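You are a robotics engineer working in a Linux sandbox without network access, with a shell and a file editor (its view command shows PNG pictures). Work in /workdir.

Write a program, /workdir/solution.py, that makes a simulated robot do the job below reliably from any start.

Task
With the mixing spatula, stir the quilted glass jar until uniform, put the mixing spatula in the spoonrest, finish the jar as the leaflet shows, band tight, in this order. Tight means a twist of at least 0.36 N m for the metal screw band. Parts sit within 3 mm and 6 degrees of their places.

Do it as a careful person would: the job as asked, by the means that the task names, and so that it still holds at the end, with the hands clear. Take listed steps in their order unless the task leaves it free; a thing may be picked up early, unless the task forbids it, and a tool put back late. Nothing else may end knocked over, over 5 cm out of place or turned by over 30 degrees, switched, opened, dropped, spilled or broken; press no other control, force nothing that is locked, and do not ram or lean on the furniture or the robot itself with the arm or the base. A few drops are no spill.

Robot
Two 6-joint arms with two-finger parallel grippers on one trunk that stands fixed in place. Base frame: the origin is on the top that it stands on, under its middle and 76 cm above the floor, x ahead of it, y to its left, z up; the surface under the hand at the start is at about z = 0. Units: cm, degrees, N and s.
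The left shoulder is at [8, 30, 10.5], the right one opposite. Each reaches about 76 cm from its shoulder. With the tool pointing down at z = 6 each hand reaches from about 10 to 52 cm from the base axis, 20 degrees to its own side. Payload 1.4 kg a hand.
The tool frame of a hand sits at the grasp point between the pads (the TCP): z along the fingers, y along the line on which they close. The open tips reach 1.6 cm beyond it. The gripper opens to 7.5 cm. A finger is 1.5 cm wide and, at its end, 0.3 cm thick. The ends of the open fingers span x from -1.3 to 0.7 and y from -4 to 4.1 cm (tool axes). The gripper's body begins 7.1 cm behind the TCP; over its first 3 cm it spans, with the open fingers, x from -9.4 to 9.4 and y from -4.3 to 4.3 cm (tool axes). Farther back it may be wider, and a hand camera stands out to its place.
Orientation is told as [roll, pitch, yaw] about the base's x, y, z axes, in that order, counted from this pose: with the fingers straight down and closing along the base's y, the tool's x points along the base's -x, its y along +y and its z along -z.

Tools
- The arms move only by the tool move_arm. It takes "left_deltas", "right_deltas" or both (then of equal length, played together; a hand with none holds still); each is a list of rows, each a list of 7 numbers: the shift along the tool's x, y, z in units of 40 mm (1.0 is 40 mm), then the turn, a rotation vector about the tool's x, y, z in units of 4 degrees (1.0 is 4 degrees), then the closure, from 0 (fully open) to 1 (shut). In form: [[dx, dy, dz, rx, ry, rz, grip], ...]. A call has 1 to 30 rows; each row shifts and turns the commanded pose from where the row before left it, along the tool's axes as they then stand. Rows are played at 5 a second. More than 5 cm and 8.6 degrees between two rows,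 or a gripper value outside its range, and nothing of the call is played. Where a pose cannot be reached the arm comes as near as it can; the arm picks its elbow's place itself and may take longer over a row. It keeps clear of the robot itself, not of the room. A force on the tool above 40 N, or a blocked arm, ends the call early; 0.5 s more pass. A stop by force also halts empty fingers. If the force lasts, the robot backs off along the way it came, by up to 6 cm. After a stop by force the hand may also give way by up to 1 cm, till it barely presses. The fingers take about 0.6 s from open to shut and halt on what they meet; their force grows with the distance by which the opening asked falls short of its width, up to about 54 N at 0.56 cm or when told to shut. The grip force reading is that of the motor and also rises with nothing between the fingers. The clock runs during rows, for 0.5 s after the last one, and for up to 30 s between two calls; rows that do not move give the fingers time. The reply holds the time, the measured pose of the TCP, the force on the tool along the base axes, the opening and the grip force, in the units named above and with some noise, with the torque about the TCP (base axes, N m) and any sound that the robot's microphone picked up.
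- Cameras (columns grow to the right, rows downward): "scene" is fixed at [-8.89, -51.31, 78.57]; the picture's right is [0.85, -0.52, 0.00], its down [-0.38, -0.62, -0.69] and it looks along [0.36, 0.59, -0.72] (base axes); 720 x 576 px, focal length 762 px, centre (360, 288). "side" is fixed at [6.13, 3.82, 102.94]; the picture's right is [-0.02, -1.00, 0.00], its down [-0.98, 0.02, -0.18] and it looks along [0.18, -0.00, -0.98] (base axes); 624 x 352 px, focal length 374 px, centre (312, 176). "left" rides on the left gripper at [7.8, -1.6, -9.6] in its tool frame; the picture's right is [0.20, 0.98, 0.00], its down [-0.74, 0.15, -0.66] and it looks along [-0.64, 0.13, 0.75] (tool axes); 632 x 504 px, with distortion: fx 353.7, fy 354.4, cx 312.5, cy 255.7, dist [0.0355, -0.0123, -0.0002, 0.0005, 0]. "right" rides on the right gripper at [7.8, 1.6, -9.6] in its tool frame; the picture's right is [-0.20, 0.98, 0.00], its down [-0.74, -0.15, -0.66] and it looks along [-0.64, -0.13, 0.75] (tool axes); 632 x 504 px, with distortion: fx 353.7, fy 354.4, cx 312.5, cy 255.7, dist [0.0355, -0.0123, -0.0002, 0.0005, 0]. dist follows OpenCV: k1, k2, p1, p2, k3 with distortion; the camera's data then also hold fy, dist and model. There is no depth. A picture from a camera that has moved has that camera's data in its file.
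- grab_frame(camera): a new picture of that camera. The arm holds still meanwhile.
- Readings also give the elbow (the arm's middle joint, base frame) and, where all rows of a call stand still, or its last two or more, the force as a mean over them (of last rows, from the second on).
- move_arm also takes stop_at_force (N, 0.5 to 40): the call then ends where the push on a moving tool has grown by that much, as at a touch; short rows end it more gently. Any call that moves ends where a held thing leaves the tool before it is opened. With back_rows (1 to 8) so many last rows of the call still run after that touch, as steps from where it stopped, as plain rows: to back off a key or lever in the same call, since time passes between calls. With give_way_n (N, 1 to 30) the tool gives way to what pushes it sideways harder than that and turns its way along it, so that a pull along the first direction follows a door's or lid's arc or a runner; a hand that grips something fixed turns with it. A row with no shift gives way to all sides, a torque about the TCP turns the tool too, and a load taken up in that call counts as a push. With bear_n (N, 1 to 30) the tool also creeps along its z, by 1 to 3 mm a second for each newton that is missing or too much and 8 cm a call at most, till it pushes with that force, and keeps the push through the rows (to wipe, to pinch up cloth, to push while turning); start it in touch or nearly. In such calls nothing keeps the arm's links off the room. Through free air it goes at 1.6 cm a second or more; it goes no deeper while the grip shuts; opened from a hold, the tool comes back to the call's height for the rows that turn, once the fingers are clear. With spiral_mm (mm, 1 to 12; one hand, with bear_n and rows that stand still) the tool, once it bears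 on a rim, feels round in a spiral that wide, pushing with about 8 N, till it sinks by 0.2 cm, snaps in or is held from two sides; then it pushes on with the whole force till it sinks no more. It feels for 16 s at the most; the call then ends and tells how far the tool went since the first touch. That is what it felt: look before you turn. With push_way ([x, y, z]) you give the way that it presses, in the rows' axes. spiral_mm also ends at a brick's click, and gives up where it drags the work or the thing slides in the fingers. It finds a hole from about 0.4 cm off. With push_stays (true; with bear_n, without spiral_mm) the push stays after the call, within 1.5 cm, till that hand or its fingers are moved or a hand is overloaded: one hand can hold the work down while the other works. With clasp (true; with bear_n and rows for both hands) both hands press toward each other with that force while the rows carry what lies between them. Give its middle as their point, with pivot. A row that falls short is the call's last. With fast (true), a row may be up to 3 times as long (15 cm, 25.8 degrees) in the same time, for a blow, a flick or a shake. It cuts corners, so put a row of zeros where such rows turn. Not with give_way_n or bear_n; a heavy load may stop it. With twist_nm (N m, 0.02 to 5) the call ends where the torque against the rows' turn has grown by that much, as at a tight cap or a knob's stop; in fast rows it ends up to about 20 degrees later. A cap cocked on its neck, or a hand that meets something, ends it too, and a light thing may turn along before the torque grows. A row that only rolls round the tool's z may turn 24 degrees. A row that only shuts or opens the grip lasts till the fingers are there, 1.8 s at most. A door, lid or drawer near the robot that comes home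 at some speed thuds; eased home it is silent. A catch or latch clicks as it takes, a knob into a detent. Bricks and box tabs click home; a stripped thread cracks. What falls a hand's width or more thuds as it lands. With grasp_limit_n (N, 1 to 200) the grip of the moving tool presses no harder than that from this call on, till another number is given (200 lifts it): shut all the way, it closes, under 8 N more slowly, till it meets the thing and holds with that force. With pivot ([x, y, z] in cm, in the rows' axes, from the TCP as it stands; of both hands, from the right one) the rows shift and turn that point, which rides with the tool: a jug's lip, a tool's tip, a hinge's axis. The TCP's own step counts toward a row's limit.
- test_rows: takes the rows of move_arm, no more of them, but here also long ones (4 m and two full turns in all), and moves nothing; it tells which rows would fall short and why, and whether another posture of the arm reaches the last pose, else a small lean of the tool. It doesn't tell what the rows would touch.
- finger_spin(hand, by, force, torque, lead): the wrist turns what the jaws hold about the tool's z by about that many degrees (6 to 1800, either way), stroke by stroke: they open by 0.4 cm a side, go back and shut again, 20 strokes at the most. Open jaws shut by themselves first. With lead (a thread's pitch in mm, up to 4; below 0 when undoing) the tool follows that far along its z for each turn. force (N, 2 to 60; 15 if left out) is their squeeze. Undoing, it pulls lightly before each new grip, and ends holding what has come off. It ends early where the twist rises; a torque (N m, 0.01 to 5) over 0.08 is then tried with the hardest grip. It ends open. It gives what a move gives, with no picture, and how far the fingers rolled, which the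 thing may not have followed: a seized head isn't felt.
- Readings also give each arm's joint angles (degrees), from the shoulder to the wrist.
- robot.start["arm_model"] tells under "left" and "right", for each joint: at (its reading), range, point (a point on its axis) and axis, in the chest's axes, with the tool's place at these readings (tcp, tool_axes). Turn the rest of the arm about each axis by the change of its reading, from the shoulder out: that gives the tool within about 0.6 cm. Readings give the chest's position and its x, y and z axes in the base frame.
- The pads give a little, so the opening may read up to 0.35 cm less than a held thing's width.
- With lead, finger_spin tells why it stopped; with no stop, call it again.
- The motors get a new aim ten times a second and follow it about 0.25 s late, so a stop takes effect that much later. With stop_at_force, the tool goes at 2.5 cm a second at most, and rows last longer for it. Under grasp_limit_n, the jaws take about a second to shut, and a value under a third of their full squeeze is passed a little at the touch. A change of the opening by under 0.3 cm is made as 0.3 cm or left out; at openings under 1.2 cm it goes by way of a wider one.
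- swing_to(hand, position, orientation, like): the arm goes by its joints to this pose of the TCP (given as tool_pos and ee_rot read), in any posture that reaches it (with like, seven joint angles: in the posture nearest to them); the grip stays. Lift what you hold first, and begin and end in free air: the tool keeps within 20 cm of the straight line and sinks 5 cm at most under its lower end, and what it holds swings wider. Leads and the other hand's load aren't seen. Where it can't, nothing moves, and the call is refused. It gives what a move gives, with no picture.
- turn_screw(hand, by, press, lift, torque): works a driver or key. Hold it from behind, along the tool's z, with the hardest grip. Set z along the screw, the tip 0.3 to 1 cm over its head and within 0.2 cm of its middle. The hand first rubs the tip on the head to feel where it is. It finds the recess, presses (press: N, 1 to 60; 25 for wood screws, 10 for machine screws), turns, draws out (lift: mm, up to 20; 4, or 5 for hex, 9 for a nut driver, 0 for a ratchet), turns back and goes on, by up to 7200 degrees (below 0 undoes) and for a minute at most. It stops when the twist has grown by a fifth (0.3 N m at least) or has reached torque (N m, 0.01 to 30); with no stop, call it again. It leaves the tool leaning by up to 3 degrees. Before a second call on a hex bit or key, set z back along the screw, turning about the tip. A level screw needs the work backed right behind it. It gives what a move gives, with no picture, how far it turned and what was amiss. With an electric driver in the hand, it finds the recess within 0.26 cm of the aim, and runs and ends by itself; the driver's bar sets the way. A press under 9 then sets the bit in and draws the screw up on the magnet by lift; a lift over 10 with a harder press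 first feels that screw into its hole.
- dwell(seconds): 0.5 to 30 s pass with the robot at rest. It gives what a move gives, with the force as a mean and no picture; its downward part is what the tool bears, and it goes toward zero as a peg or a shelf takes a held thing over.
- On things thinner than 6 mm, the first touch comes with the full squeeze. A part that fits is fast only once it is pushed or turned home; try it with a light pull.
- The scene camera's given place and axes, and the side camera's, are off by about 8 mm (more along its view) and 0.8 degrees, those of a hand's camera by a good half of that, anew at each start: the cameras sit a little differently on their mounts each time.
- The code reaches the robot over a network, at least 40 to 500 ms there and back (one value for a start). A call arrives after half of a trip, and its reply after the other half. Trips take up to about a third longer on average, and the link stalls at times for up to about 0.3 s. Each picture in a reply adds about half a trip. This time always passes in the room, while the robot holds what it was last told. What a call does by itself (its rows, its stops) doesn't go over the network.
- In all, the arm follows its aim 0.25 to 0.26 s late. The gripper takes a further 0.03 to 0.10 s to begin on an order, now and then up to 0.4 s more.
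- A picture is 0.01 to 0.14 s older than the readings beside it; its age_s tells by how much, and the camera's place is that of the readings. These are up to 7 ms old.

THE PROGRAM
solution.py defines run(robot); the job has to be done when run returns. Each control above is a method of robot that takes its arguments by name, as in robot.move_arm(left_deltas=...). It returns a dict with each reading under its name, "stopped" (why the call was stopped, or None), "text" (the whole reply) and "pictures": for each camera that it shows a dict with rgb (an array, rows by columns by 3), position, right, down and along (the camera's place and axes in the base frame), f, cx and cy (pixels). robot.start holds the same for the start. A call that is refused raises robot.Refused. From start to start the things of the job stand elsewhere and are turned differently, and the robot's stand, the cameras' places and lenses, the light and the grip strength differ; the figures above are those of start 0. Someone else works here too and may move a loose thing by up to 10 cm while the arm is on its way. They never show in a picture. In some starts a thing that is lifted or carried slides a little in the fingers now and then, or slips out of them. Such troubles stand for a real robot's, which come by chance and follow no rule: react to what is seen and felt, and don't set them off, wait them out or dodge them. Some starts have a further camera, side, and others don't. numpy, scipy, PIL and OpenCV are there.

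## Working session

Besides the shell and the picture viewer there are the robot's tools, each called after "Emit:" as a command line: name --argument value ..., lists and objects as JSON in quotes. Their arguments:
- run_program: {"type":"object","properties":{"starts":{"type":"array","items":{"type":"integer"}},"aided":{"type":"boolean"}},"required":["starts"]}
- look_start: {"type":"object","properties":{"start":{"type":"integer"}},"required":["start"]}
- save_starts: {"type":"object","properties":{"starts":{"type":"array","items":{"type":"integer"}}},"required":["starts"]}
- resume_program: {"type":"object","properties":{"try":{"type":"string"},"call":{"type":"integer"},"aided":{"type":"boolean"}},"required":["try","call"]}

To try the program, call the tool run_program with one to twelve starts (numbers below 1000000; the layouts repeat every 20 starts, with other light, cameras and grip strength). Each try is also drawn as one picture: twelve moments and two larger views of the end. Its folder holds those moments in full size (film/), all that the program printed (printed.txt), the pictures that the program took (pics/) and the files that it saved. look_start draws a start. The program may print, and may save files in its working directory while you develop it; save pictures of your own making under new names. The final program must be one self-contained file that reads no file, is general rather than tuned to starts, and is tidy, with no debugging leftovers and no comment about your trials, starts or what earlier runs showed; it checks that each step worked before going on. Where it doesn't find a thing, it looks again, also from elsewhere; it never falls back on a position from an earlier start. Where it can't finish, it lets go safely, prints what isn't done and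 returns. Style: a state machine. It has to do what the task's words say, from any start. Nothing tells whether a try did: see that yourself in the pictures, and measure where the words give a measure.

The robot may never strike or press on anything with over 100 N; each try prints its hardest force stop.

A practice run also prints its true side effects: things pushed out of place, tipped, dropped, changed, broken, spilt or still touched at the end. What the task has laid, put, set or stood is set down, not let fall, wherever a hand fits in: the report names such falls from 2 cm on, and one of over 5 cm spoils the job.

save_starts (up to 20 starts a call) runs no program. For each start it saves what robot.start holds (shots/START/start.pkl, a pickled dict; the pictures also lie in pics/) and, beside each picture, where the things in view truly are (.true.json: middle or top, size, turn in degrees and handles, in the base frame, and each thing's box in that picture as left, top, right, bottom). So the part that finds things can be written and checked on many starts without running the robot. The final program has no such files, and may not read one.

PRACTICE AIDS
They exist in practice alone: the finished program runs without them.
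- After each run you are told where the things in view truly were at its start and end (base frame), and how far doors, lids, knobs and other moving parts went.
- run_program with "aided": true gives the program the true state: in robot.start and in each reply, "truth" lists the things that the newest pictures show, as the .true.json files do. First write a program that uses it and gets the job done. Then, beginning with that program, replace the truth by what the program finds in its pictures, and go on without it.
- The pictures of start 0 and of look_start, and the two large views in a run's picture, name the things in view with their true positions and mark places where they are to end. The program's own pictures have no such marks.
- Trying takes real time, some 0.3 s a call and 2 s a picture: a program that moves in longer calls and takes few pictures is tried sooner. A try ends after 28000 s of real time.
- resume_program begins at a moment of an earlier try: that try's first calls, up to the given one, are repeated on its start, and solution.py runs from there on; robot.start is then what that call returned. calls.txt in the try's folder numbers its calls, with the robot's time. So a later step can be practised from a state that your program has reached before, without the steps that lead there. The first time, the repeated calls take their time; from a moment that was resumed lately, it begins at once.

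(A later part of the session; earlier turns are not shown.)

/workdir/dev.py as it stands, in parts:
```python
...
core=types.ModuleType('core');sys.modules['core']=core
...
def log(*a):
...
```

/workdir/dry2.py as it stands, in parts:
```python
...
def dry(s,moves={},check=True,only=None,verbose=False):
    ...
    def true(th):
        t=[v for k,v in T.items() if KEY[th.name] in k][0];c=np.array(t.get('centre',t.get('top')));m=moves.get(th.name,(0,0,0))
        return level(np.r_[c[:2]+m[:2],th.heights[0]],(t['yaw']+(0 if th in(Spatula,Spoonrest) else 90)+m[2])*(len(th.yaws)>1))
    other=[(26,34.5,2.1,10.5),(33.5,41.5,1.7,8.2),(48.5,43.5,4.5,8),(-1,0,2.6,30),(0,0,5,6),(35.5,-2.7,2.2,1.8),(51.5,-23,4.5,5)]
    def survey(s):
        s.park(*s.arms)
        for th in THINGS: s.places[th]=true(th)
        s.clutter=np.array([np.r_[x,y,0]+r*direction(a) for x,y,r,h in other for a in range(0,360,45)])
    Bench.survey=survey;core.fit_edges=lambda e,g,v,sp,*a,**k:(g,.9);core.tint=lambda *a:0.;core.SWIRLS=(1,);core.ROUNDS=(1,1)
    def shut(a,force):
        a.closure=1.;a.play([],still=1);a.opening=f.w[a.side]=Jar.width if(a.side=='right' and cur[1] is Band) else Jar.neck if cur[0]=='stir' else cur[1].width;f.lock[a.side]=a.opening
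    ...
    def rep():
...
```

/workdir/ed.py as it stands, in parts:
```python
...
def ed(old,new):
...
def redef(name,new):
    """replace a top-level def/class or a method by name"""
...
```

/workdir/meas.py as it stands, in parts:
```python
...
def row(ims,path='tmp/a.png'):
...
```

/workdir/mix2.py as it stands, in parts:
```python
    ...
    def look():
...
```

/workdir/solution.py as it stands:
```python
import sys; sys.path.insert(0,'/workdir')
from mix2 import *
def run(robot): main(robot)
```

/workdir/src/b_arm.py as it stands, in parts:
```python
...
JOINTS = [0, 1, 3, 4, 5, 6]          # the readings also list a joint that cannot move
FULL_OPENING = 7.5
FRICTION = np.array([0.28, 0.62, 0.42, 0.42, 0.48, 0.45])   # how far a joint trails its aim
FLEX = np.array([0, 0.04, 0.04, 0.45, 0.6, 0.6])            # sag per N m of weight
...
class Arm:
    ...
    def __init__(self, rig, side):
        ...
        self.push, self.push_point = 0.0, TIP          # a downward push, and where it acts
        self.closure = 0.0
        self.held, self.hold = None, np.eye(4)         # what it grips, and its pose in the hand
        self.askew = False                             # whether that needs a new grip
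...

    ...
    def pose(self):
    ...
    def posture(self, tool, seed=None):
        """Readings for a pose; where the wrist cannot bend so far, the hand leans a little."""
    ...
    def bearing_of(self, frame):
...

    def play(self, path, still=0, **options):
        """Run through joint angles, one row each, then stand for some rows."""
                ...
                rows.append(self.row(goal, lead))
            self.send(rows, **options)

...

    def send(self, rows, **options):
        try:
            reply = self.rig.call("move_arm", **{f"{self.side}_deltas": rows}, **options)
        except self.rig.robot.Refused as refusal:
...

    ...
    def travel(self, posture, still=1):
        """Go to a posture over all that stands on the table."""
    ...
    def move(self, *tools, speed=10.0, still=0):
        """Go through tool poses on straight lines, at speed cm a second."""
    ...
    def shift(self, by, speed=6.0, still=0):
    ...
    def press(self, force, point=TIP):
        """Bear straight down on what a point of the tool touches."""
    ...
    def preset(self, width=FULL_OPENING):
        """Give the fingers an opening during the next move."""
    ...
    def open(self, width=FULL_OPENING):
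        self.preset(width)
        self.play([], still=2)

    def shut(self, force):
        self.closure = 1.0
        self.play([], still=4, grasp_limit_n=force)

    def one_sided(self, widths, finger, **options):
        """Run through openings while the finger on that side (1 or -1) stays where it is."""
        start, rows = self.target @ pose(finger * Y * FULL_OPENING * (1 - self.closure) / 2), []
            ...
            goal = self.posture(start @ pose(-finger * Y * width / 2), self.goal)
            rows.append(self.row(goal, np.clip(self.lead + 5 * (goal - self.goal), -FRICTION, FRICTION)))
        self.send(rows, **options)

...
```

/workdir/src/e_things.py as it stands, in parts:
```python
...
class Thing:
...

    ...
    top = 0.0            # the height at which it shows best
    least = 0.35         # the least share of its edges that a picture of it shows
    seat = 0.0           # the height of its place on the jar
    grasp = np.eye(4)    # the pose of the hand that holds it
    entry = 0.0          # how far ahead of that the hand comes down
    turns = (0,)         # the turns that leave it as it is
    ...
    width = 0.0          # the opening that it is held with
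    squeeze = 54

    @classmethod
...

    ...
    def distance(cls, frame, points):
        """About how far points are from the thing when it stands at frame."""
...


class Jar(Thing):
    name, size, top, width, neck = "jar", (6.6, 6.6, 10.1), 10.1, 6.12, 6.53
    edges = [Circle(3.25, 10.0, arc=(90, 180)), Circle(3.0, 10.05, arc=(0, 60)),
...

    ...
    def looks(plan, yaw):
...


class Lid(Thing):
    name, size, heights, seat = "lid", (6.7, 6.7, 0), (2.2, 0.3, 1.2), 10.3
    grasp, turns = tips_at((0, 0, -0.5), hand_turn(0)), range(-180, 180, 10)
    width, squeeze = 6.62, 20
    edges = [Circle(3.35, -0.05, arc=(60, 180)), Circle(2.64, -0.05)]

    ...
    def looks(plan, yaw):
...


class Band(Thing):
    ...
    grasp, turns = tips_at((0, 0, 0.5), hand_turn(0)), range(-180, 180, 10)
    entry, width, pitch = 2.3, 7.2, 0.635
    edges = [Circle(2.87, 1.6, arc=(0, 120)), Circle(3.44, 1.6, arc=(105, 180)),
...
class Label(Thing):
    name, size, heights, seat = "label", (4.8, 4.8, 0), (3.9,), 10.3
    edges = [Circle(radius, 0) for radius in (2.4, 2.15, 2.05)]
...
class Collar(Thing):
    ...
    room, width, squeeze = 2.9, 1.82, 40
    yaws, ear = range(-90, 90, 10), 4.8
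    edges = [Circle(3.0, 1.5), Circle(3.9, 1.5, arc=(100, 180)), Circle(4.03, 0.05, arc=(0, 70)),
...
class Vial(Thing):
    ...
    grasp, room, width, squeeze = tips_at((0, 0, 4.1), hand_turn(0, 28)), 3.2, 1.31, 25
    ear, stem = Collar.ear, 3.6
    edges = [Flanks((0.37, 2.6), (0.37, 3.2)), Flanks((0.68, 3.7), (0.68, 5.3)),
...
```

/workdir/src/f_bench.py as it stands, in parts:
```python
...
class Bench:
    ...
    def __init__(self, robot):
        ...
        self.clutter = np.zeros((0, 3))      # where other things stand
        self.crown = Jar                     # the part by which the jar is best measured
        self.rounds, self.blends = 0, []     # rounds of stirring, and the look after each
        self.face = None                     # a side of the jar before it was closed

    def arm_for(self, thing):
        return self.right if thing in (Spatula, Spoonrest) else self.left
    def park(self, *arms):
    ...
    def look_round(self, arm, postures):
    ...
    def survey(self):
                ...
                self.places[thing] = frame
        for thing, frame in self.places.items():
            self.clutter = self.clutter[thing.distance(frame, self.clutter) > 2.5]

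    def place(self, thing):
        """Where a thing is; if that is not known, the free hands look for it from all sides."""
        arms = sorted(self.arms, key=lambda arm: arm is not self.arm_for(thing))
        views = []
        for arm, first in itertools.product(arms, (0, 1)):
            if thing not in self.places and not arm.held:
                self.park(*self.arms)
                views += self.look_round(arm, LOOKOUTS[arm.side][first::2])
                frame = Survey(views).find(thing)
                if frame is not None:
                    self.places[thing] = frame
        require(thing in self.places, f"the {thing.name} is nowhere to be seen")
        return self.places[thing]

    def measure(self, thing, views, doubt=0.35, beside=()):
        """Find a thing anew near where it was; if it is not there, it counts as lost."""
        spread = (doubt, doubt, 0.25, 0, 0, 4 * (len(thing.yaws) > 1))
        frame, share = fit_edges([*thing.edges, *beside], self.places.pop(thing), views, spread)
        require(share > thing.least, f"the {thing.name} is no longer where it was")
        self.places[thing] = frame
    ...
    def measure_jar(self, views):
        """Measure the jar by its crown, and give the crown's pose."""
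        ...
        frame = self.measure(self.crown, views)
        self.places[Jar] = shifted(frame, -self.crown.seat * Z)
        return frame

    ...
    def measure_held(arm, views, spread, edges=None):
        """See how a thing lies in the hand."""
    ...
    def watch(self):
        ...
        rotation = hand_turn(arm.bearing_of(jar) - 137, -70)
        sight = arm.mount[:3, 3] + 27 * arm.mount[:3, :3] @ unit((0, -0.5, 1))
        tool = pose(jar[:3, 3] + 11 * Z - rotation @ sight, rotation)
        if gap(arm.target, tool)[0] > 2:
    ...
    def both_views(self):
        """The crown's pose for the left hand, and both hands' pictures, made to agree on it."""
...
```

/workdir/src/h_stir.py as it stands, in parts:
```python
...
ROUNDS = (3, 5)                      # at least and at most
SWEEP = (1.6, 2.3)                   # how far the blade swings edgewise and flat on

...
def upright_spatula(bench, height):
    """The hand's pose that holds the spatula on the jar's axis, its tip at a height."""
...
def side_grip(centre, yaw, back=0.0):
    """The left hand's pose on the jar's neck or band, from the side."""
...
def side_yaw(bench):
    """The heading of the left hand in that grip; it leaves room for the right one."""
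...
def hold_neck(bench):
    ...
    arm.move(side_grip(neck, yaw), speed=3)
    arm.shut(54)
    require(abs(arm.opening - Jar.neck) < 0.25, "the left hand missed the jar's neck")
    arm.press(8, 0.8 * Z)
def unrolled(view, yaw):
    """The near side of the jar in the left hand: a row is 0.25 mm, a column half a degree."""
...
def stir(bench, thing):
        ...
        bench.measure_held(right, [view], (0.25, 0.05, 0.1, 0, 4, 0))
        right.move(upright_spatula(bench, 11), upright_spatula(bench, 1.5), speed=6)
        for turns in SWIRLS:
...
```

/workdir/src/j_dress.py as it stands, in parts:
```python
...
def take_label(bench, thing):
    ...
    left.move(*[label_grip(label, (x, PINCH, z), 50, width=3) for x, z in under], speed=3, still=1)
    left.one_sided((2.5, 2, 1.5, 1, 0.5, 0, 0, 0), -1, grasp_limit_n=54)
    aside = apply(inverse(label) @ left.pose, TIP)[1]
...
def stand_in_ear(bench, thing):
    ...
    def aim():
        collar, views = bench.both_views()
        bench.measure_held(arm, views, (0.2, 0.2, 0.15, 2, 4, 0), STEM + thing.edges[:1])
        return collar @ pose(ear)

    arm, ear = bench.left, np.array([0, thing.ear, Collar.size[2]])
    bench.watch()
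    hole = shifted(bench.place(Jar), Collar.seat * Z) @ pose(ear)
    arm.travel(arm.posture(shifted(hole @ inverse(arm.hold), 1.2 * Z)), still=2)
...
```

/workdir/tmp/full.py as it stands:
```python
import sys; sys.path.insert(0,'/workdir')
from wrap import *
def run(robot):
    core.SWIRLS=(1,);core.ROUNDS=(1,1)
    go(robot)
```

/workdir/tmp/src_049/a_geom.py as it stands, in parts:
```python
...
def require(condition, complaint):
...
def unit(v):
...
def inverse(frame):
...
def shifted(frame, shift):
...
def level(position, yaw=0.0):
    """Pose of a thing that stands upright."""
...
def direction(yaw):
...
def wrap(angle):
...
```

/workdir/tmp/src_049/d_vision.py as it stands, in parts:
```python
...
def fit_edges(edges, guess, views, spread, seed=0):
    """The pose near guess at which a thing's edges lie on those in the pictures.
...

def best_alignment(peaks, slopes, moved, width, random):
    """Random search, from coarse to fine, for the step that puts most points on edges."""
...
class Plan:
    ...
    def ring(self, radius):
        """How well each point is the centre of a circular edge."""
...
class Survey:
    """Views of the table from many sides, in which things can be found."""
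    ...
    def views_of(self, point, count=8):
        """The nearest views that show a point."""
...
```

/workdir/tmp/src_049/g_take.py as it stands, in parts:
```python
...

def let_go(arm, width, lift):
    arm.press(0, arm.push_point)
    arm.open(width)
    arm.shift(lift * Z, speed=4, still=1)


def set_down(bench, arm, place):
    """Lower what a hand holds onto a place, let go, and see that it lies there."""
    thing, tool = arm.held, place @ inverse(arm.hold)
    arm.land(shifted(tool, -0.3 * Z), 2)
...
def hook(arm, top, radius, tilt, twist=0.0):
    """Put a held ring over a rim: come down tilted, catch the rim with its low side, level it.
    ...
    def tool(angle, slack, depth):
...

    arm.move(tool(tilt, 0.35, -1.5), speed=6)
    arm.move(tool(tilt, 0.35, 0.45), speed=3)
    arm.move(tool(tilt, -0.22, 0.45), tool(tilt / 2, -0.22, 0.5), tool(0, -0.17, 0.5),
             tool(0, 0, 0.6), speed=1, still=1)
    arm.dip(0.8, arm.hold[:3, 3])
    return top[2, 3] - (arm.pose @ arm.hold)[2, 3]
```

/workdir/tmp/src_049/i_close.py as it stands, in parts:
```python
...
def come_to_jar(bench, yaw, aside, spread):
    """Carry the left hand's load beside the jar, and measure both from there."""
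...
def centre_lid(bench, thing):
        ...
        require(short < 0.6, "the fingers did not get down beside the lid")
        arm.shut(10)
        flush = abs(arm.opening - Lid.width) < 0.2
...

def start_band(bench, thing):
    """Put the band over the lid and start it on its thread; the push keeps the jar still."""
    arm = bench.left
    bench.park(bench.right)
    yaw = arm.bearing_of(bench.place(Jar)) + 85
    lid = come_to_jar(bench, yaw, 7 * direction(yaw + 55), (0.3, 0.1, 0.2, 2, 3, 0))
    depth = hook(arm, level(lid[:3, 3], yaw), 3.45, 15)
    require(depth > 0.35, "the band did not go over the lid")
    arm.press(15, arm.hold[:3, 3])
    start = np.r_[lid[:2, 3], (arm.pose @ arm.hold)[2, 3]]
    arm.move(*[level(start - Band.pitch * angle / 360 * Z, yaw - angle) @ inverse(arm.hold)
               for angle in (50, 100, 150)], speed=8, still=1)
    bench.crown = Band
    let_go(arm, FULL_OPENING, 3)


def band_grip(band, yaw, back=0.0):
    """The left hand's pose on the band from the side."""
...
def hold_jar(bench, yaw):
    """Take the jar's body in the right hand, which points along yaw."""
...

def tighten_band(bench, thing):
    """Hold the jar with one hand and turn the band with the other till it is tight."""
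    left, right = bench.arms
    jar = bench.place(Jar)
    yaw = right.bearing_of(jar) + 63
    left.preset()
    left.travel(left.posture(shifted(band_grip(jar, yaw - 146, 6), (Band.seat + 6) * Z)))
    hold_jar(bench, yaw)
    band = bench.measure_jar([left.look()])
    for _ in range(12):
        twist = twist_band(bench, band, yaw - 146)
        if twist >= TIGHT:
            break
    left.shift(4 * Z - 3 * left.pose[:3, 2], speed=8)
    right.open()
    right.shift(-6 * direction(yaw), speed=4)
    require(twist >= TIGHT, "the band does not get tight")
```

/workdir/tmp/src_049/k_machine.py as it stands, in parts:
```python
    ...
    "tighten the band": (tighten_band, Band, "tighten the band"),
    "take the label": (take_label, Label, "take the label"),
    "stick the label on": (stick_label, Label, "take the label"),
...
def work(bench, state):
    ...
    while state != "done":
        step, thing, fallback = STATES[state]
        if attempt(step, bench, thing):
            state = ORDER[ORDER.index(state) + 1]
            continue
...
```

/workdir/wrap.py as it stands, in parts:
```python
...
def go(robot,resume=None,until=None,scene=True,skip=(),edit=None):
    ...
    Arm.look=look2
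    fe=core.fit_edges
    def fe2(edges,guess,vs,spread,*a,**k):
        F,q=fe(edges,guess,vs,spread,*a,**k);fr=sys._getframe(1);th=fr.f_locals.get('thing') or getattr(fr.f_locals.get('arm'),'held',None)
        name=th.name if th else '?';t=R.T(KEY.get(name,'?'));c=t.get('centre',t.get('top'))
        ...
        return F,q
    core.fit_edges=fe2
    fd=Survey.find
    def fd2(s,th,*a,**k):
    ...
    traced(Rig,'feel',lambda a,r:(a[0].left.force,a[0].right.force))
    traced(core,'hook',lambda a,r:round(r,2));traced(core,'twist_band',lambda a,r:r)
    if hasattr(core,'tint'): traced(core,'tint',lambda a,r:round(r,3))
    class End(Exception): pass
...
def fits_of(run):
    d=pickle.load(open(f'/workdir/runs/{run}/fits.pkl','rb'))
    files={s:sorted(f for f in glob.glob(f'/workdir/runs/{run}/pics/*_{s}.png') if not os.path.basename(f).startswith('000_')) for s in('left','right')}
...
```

```bash
cd /workdir
cat > tmp/e1.py <<'E'
import sys; sys.path.insert(0,'/workdir')
from ed import *
ed("SWEEP = (1.6, 2.3) ","SWEEP = (1.9, 2.7) ")
ed("upright_spatula(bench, 1.5), speed=6","upright_spatula(bench, 1.35), speed=6")
# things
ed("least = 0.35         #","least = 0.5          #")
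ed('''name, size, top, width, neck = "jar", (6.6, 6.6, 10.1), 10.1, 6.12, 6.53''','''name, size, top, least, rim = "jar", (6.6, 6.6, 10.1), 10.1, 0.45, 3.15
    width, neck = 6.12, 6.53''')
ed('''"lid", (6.7, 6.7, 0), (2.2, 0.3, 1.2), 10.3''','''"lid", (6.7, 6.7, 0), (2.2, 0.3, 1.2), 10.3''')
ed("    width, squeeze = 6.62, 20","    width, squeeze, rim = 6.62, 20, 3.3")
ed("entry, width, pitch = 2.3, 7.2, 0.635","entry, width, pitch, rim = 3.0, 7.2, 0.635, 3.3")
ed('''name, size, heights, seat = "label", (4.8, 4.8, 0), (3.9,), 10.3''','''name, size, heights, seat, least = "label", (4.8, 4.8, 0), (3.9,), 10.3, 0.55''')
ed("    yaws, ear = range(-90, 90, 10), 4.8","    yaws, ear, least, rim = range(-90, 90, 10), 4.8, 0.42, 3.9")
ed("    ear, stem = Collar.ear, 3.6","    ear, stem, least = Collar.ear, 3.6, 0.48")
ed('''    seat = 0.0           # the height of its place on the jar
''','''    seat = 0.0           # the height of its place on the jar
    rim = 0.0            # the radius of the ring that it shows there
''')
# vision
ed('''def best_alignment(''','''def locate(edges, guess, views, spread):
    """The best of some fits, each with a wider search than the one before."""
    frame, share = fit_edges(edges, guess, views, spread)
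    for seed, wider in enumerate((1.5, 2.2), 1):
        if share < 0.7:
            other = fit_edges(edges, guess, views, np.multiply(spread, (wider, wider, 1, 1, 1, 1)), seed)
            if other[1] > share + 0.04:
                frame, share = other
    return frame, share


def best_alignment(''')
redef('find','''
    def find(self, thing, seated=False):
        """The likeliest pose of a thing, loose or seated on the jar, or None."""
        guesses = []
        for z, yaw in [(thing.seat, 0)] if seated else itertools.product(thing.heights, thing.yaws):
            plan = self.plan(z + thing.top)
            likeness = plan.ring(thing.rim) / 0.35 if seated else thing.looks(plan, yaw)
            likeness = likeness * (PLAN[..., 0] < 51)
            place = PLAN.reshape(-1, 3)[likeness.argmax()] + z * Z
            guesses.append((likeness.max(), level(place, yaw)))
        found, best = None, 0.12
        for likeness, guess in sorted(guesses, key=lambda guess: -guess[0])[:3]:
            views = self.views_of(guess[:3, 3] + thing.top * Z)
            spread = (0.35, 0.35, 0.25, 0, 0, 4 * (len(thing.yaws) > 1))
            frame, share = fit_edges(thing.edges, guess, views, spread)
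            if likeness * share > best:
                found, best = frame, likeness * share
        return found
''')
redef('place','''
    def place(self, thing):
        """Where a thing is; if that is not known, the free hands look for it from all sides."""
        arms = sorted(self.arms, key=lambda arm: arm is not self.arm_for(thing))
        views = []
        for arm, first in itertools.product(arms, (0, 1)):
            if thing not in self.places and not arm.held:
                self.park(*self.arms)
                views += self.look_round(arm, LOOKOUTS[arm.side][first::2])
                frame = Survey(views).find(self.crown if thing is Jar else thing, thing is Jar)
                if frame is not None:
                    self.places[thing] = self.foot(frame) if thing is Jar else frame
        require(thing in self.places, f"the {thing.name} is nowhere to be seen")
        return self.places[thing]

    def foot(self, crown):
        """The pose of the jar under its crown."""
        return shifted(crown, (self.table - crown[2, 3]) * Z)
''')
ed("frame, share = fit_edges([*thing.edges, *beside]","frame, share = locate([*thing.edges, *beside]")
ed("        self.places[Jar] = shifted(frame, -self.crown.seat * Z)\n","        self.places[Jar] = self.foot(frame)\n")
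ed('''        for thing, frame in self.places.items():
            self.clutter = self.clutter[thing.distance(frame, self.clutter) > 2.5]
''','''        for thing, frame in self.places.items():
            self.clutter = self.clutter[thing.distance(frame, self.clutter) > 2.5]
        self.table = self.place(Jar)[2, 3]
''')
ed('''        self.crown = Jar                     # the''','''        self.table = 0.0                     # the table's height under the jar
        self.crown = Jar                     # the''')
ed('''        self.face = None                     # a side of the jar before it was closed
''','''        self.face = None                     # a side of the jar before it was closed
        self.tries = 0                       # how often the present step has failed
''')
ed('''        step, thing, fallback = STATES[state]
''','''        step, thing, fallback = STATES[state]
        bench.tries = failures[state]
''')
E
python tmp/e1.py && cat > tmp/refit.py <<'E'
import sys; sys.path.insert(0,'/workdir')
from wrap import *
for run in sys.argv[1:]:
    fits,V=fits_of(run)
    for k,f in enumerate(fits):
        if f['by']!='measure': continue
        t=time.time();F,q=locate(f['edges'],f['guess'],[V[n] for n in f['views']],f['spread'])
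        if gap(F,f['F'])[0]>.02 or q<.56: print(run,k,f['name'],f['views'],f['F'][:3,3].round(2),round(f['q'],2),'->',F[:3,3].round(2),round(q,2),f['truth'].get('centre'),round(time.time()-t,2))
E
python tmp/refit.py 049_start0 049_start13 049_start14 049_start5
```

```text
049_start0 25 jar [75, 79] [30.98  5.24 -0.25] 0.56 -> [30.98  5.24 -0.25] 0.56 [31.1, 5.1, 5.1] 0.31
049_start0 26 jar [86, 88] [31.08  4.49 -0.3 ] 0.55 -> [31.08  4.49 -0.3 ] 0.55 [31.3, 4.4, 5.1] 0.32
049_start0 51 band [276] [31.42  4.31  8.58] 0.72 -> [31.38  4.42  8.44] 0.72 [31.5, 4.3, 9.7] 0.07
049_start0 52 band [275] [31.37  4.46  8.41] 0.55 -> [31.37  4.46  8.41] 0.55 [31.5, 4.3, 9.7] 0.14
049_start0 54 band [283] [31.38  4.4   8.51] 0.69 -> [31.52  4.4   8.34] 0.69 [31.5, 4.3, 9.7] 0.16
049_start0 63 collar [330] [31.19  4.78  8.92] 0.52 -> [31.19  4.78  8.92] 0.52 [31.4, 4.4, 10.0] 0.3
049_start0 64 collar [337] [31.14  4.75  8.94] 0.54 -> [31.14  4.75  8.94] 0.54 [31.4, 4.4, 10.0] 0.29
049_start0 67 collar [352] [31.42  4.13  9.17] 0.58 -> [31.18  4.59  8.95] 0.59 [31.4, 4.4, 10.0] 0.3
049_start0 68 collar [351] [31.17  4.64  8.92] 0.55 -> [31.17  4.64  8.92] 0.55 [31.4, 4.4, 10.0] 0.29
049_start0 70 collar [361] [31.42  4.15  9.14] 0.59 -> [31.2   4.6   8.91] 0.59 [31.4, 4.4, 10.0] 0.3
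049_start0 73 collar [372] [31.43  4.19  9.09] 0.58 -> [31.2   4.56  8.92] 0.58 [31.4, 4.4, 10.0] 0.3
049_start0 76 collar [382] [31.18  4.55  8.87] 0.53 -> [31.18  4.55  8.87] 0.53 [31.4, 4.4, 10.0] 0.29
049_start0 80 collar [396] [31.42  4.1   9.14] 0.6 -> [31.19  4.54  9.02] 0.6 [31.4, 4.4, 10.0] 0.31
049_start0 81 collar [395] [31.18  4.58  8.99] 0.52 -> [31.18  4.58  8.99] 0.52 [31.4, 4.4, 10.0] 0.29
049_start0 83 collar [404] [31.41  4.1   9.14] 0.61 -> [31.25  4.64  9.03] 0.61 [31.4, 4.4, 10.0] 0.34
049_start0 84 collar [403] [31.24  4.68  9.  ] 0.51 -> [31.24  4.68  9.  ] 0.51 [31.4, 4.4, 10.0] 0.31
049_start0 86 collar [409] [31.41  4.1   9.13] 0.6 -> [31.28  4.66  9.04] 0.6 [31.4, 4.4, 10.0] 0.34
049_start0 87 collar [408] [31.27  4.7   9.01] 0.51 -> [31.27  4.7   9.01] 0.51 [31.4, 4.4, 10.0] 0.32
049_start0 89 collar [415] [31.26  4.64  9.  ] 0.5 -> [31.26  4.64  9.  ] 0.5 [31.5, 4.4, 10.0] 0.3
049_start13 44 collar [232] [41.82 10.04 -0.3 ] 0.39 -> [41.82 10.04 -0.3 ] 0.39 [42.2, 12.1, 1.7] 0.31
049_start13 46 collar [249] [42.48 10.37  0.19] 0.49 -> [42.48 10.37  0.19] 0.49 [42.4, 11.9, 1.7] 0.29
049_start13 48 collar [265] [43.02 10.65  0.63] 0.24 -> [43.02 10.65  0.63] 0.24 [42.5, 11.7, 1.7] 0.29
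049_start13 53 label [294] [44.52 29.24  3.23] 0.3 -> [44.52 29.24  3.23] 0.3 [39.7, 29.5, 4.4] 0.19
049_start14 23 spatula [86] [ 22.82 -15.98   0.32] 0.65 -> [ 22.9  -16.03   0.24] 0.7 [23.1, -16.2, 0.3] 0.15
049_start14 50 band [234] [30.82  5.24  8.97] 0.24 -> [30.82  5.24  8.97] 0.24 [23.2, 5.4, 0.8] 0.12
049_start14 52 band [259] [31.59 -0.11  8.19] 0.56 -> [31.59 -0.11  8.19] 0.56 [23.2, 5.4, 0.8] 0.12
049_start14 54 band [276] [31.35 -0.15  8.  ] 0.59 -> [30.88  0.72  7.02] 0.64 [23.2, 5.4, 0.8] 0.12
049_start14 55 band [280] [31.11  0.11  8.05] 0.59 -> [32.46 -0.46  8.15] 0.68 [23.2, 5.4, 0.8] 0.14
049_start5 26 jar [98, 100] [29.84  5.65  0.15] 0.54 -> [29.84  5.65  0.15] 0.54 [31.1, 5.1, 5.1] 0.31
049_start5 28 jar [98, 102] [29.85  5.64  0.13] 0.55 -> [29.85  5.64  0.13] 0.55 [31.1, 5.1, 5.1] 0.27
049_start5 29 jar [109, 111] [29.9   5.67  0.11] 0.54 -> [29.9   5.67  0.11] 0.54 [31.1, 5.1, 5.1] 0.34
049_start5 47 band [212] [30.14  5.54  9.1 ] 0.48 -> [29.17  6.94  9.25] 0.76 [30.3, 6.3, 10.2] 0.1
049_start5 48 band [223] [29.49  6.67  9.04] 0.33 -> [29.37  7.07  9.13] 0.42 [29.2, 8.3, 10.2] 0.14
049_start5 52 collar [309] [40.98 12.95  0.88] 0.2 -> [40.78 15.67  1.23] 0.51 [42.1, 15.1, 1.7] 0.31
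049_start5 56 collar [334] [40.72 15.75  1.08] 0.54 -> [40.72 15.75  1.08] 0.54 [42.1, 15.1, 1.7] 0.31
049_start5 59 band [352] [28.32  9.18  8.87] 0.75 -> [28.55  8.81  8.77] 0.75 [29.4, 8.6, 9.7] 0.07
049_start5 62 band [357] [28.32  9.14  8.88] 0.74 -> [28.61  8.86  8.76] 0.74 [29.4, 8.6, 9.7] 0.06
049_start5 75 collar [425] [28.52  8.83  9.43] 0.63 -> [28.43  8.94  9.42] 0.63 [29.6, 8.6, 10.0] 0.33
049_start5 78 collar [429] [28.52  8.85  9.41] 0.61 -> [28.41  8.93  9.42] 0.61 [29.6, 8.6, 10.0] 0.32
049_start5 85 collar [449] [28.46  8.81  9.51] 0.62 -> [28.43  8.99  9.27] 0.62 [29.5, 8.6, 10.0] 0.3
049_start5 88 collar [457] [28.46  8.81  9.5 ] 0.61 -> [28.37  9.04  9.31] 0.61 [29.5, 8.6, 10.0] 0.32
049_start5 91 collar [464] [28.45  8.81  9.49] 0.62 -> [28.34  8.99  9.29] 0.62 [29.5, 8.6, 10.0] 0.31
049_start5 92 collar [463] [28.33  9.02  9.26] 0.55 -> [28.33  9.02  9.26] 0.55 [29.5, 8.6, 10.0] 0.29
049_start5 95 vial [473] [28.39 14.34  6.99] 0.4 -> [28.39 14.34  6.99] 0.4 [27.7, 13.0, 0.6] 0.09
```

```bash
cd /workdir && cat > tmp/e2.py <<'E'
import sys; sys.path.insert(0,'/workdir')
from ed import *
# gentle release
redef('let_go','''
def let_go(arm, width, lift):
    """Ease the push and the squeeze, so that nothing springs; then open and rise."""
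    arm.press(0, arm.push_point)
    if arm.closure == 1 and arm.opening > 0.3:
        arm.shut(1)
    arm.open(width)
    arm.shift(lift * Z, speed=4, still=1)
''')
ed('''        self.preset(width)
        self.play([], still=2)

    def shut(self, force):
        self.closure = 1.0
        self.play([], still=4, grasp_limit_n=force)

    def one_sided(self, widths, finger, **options):''','''        self.preset(width)
        self.play([], still=2)
        self.squeeze = FULL_SQUEEZE

    def shut(self, squeeze=FULL_SQUEEZE):
        self.closure, self.squeeze = 1.0, squeeze
        self.play([], still=4)

    def one_sided(self, widths, finger):''')
ed('''            rows.append(self.row(goal, np.clip(self.lead + 5 * (goal - self.goal), -FRICTION, FRICTION)))
        self.send(rows, **options)''','''            rows.append(self.row(goal, np.clip(self.lead + 5 * (goal - self.goal), -FRICTION, FRICTION)))
        self.send(rows)''')
ed("def play(self, path, still=0, **options):","def play(self, path, still=0):")
ed("            self.send(rows, **options)","            self.send(rows)")
ed("def send(self, rows, **options):","def send(self, rows):")
ed('''**{f"{self.side}_deltas": rows}, **options)''','''**{f"{self.side}_deltas": rows}, grasp_limit_n=self.squeeze)''')
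ed("        self.closure = 0.0\n","        self.closure, self.squeeze = 0.0, FULL_SQUEEZE\n")
ed("FULL_OPENING = 7.5\n","FULL_OPENING, FULL_SQUEEZE = 7.5, 54\n")
ed("    squeeze = 54\n","    squeeze = FULL_SQUEEZE\n")
ed(", -1, grasp_limit_n=54)",", -1)")
ed('''    arm.shut(54)
    require(abs(arm.opening - Jar.neck)''','''    arm.shut()
    require(abs(arm.opening - Jar.neck)''')
ed('''    arm.shut(54)
    require(abs(arm.opening - Jar.width)''','''    arm.shut()
    require(abs(arm.opening - Jar.width)''')
ed("arm.shut(10)","arm.shut(6)")
# hook
ed('''    arm.move(tool(tilt, 0.35, -1.5), speed=6)
    arm.move(tool(tilt, 0.35, 0.45), speed=3)
    arm.move(tool(tilt, -0.22, 0.45), tool(tilt / 2, -0.22, 0.5), tool(0, -0.17, 0.5),
             tool(0, 0, 0.6), speed=1, still=1)
''','''    arm.move(tool(tilt, tilt / 22, -1.5), speed=6)
    arm.move(tool(tilt, tilt / 22, 0.45), speed=3)
    arm.move(tool(tilt, -0.4, 0.45), tool(tilt / 2, -0.4, 0.5), tool(0, -0.3, 0.55),
             tool(0, 0, 0.7), speed=1.2, still=1)
''')
redef('start_band','''
def start_band(bench, thing):
    """Put the band over the lid and start it on its thread; the push keeps the jar still."""
    arm = bench.left
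    bench.park(bench.right)
    yaw, side = arm.bearing_of(bench.place(Jar)) + 85, (0, 180, -85)[bench.tries % 3]
    lid = come_to_jar(bench, yaw, 7 * direction(yaw + 55), (0.3, 0.1, 0.2, 2, 3, 0))
    depth = hook(arm, level(lid[:3, 3], yaw + side), 3.45, 18, -side)
    require(depth > 0.6, "the band did not go over the lid")
    arm.press(15, arm.hold[:3, 3])
    start = (arm.pose @ arm.hold)[:3, 3]
    arm.move(*[level(start - Band.pitch * angle / 360 * Z, yaw - angle) @ inverse(arm.hold)
               for angle in (50, 100, 150)], speed=8, still=1)
    bench.crown = Band
    let_go(arm, FULL_OPENING, 3)
    bench.measure_jar([arm.look()])
''')
redef('band_grip','')
redef('twist_band','''
def grip_band(arm, band, yaw):
    arm.move(side_grip(band, yaw, 3))
    arm.move(side_grip(band, yaw), speed=3)
    arm.shut()
    require(abs(arm.opening - Band.width) < 0.2, "the left hand missed the band")


def twist_band(bench, band, yaw, before):
    """One stroke on the band, in shorter steps as it gets tight; gives the twist reached."""
    left, right = bench.arms
    grip_band(left, band, yaw)
    angle = twist = 0.0
    while angle < 65 and twist < TIGHT:
        angle += 13 if max(twist, before) < 0.2 else 4
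        left.move(side_grip(band, yaw - angle), speed=4, still=2)
        twist = (left.torque[2] - right.torque[2]) / 2
    left.open()
    left.move(side_grip(band, yaw - angle, 3), speed=4)
    return twist
''')
redef('tighten_band','''
def tighten_band(bench, thing):
    """Hold the jar with one hand and turn the band with the other till it is tight."""
    left, right = bench.arms
    yaw, twist = side_yaw(bench), 0.0
    left.preset()
    left.travel(left.posture(side_grip(bench.places[Jar][:3, 3] + 16 * Z, yaw, 6)))
    hold_jar(bench, yaw + 146)
    band = bench.measure_jar([left.look()])[:3, 3] + Z
    for _ in range(12):
        twist = twist_band(bench, band, yaw, twist)
        if twist >= TIGHT:
            break
    right.open()
    right.shift(-6 * direction(yaw + 146), speed=4)
    require(twist >= TIGHT, "the band does not get tight")


def turned_by(before, now):
    """How far the jar has turned between two unrolled pictures of it; 0 if they do not tell."""
    def grain(picture):
        grey = np.log(picture.mean(2, dtype=np.float32) + 25)
        return cv2.GaussianBlur(grey, (0, 0), 1.2) - cv2.GaussianBlur(grey, (0, 0), 8)

    scores = cv2.matchTemplate(grain(now), grain(before)[30:180, 50:150], cv2.TM_CCOEFF_NORMED).max(0)
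    return (scores.argmax() - 50) / 2 * (scores.max() > 0.4)


def square_jar(bench, thing):
    """Turn the closed jar back till the side that it showed at first faces the same way."""
    arm, (yaw, face) = bench.left, bench.face
    band = bench.place(Jar)[:3, 3] + (Band.seat + 1) * Z
    if bench.tries:
        arm.preset()
        arm.travel(arm.posture(side_grip(band + 6 * Z, yaw, 6)))
        band = bench.measure_jar([arm.look()])[:3, 3] + Z
    grip_band(arm, band, yaw)
    angle = turned_by(face, unrolled(arm.look(), yaw))
    arm.move(side_grip(band, yaw - angle), speed=2, still=1)
    arm.open()
    arm.move(side_grip(band, yaw - angle, 3), side_grip(band + 4 * Z, yaw - angle, 6), speed=5)
''')
ed('''    "take the label": (take_label,''','''    "square the jar": (square_jar, Band, "square the jar"),
    "take the label": (take_label,''')
ed("unit((0, -0.5, 1))\n        tool = pose(jar[:3, 3] + 11 * Z","unit((0, -0.35, 1))\n        tool = pose(jar[:3, 3] + 12 * Z")
ed('''        collar, views = bench.both_views()
        bench.measure_held(arm, views, (0.2''','''        collar, views = bench.both_views()
        arm.hold = first_hold
        bench.measure_held(arm, views, (0.2''')
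ed('''    arm, ear = bench.left, np.array([0, thing.ear, Collar.size[2]])
''','''    arm, ear = bench.left, np.array([0, thing.ear, Collar.size[2]])
    first_hold = arm.hold
''')
E
python tmp/e2.py && sed -i "s/    if hasattr(core,'tint')/    traced(core,'turned_by',lambda a,r:(r,cv2.imwrite('faces.png',np.hstack(a)[:,:,::-1])))\n    if hasattr(core,'tint')/" wrap.py && python - <<'E'
s=open('/workdir/wrap.py').read()
s=s.replace("""    fe=core.fit_edges
    def fe2(edges,guess,vs,spread,*a,**k):
        F,q=fe(edges,guess,vs,spread,*a,**k);fr=sys._getframe(1);th=""","""    fe=core.fit_edges;lc=core.locate
    def fe2(edges,guess,vs,spread,*a,fe=fe,**k):
        F,q=fe(edges,guess,vs,spread,*a,**k);fr=sys._getframe(1)
        if fr.f_code.co_name=='locate': return F,q
        th=""").replace("    core.fit_edges=fe2\n","    import functools;core.fit_edges=fe2;core.locate=functools.partial(fe2,fe=lc)\n")
open('/workdir/wrap.py','w').write(s)
E
python dry2.py 8 14 5
```

```text
Traceback (most recent call last):
  File "/workdir/dry2.py", line 69, in <module>
    for s in sys.argv[1:]: dry(int(s))
                           ~~~^^^^^^^^
  File "/workdir/dry2.py", line 65, in dry
    try: work(b,ORDER[0]);cur[0]='end';b.park(*b.arms)
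         ~~~~^^^^^^^^^^^^
  File "/workdir/src/k_machine.py", line 48, in work
    if attempt(step, bench, thing):
       ~~~~~~~^^^^^^^^^^^^^^^^^^^^
  File "/workdir/src/k_machine.py", line 35, in attempt
    action(*arguments)
    ~~~~~~^^^^^^^^^^^^
  File "/workdir/dry2.py", line 61, in h
    try: return g(b,th)
                ~^^^^^^
  File "/workdir/src/h_stir.py", line 113, in stir
    hold_neck(bench)
    ~~~~~~~~~^^^^^^^
  File "/workdir/src/h_stir.py", line 72, in hold_neck
    arm.shut()
    ~~~~~~~~^^
TypeError: dry.<locals>.shut() missing 1 required positional argument: 'force'
```

```bash
cd /workdir && sed -i 's/def shut(a,force):/def shut(a,force=54):/; s/core.tint=lambda \*a:0.;/core.tint=core.turned_by=lambda *a:0.;/' dry2.py && python dry2.py 8 14 5
```

```text
8 {} t 455 calls 179 stir/hands -0.1@swirl:98; tighten band/hands -0.1@grip_band:82; take label/collar 0.0@hold_board:19; stick label on/hands -0.0@stick_label:82; smooth label/hands 0.3@smooth_label:95; take collar/vial 0.6@pick_up:22
14 {} t 459 calls 180 stir/hands -0.0@swirl:98; tighten band/hands -0.1@grip_band:82; take label/collar 0.0@hold_board:19; stick label on/hands -0.0@stick_label:82; smooth label/hands 0.3@smooth_label:95; take collar/vial 0.6@pick_up:22
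5 {} t 456 calls 179 stir/hands -0.0@swirl:98; tighten band/hands -0.1@grip_band:82; take label/collar 0.0@hold_board:19; stick label on/hands -0.0@stick_label:82; smooth label/hands 0.3@smooth_label:95; take collar/vial 0.6@pick_up:22
```

```bash
cd /workdir && python - <<'E'
from ed import *
ed("27 * arm.mount[:3, :3] @ unit((0, -0.35, 1))\n        tool = pose(jar[:3, 3] + 12 * Z","28.5 * arm.mount[:3, :3] @ unit((0, -0.38, 1))\n        tool = pose(jar[:3, 3] + 11.5 * Z")
E
python dry2.py 8 && cp tmp/full.py solution.py
```

```text
8 {} t 455 calls 179 stir/hands -0.1@swirl:98; tighten band/hands -0.1@grip_band:82; take label/collar 0.0@hold_board:19; take collar/vial 0.6@pick_up:22
```

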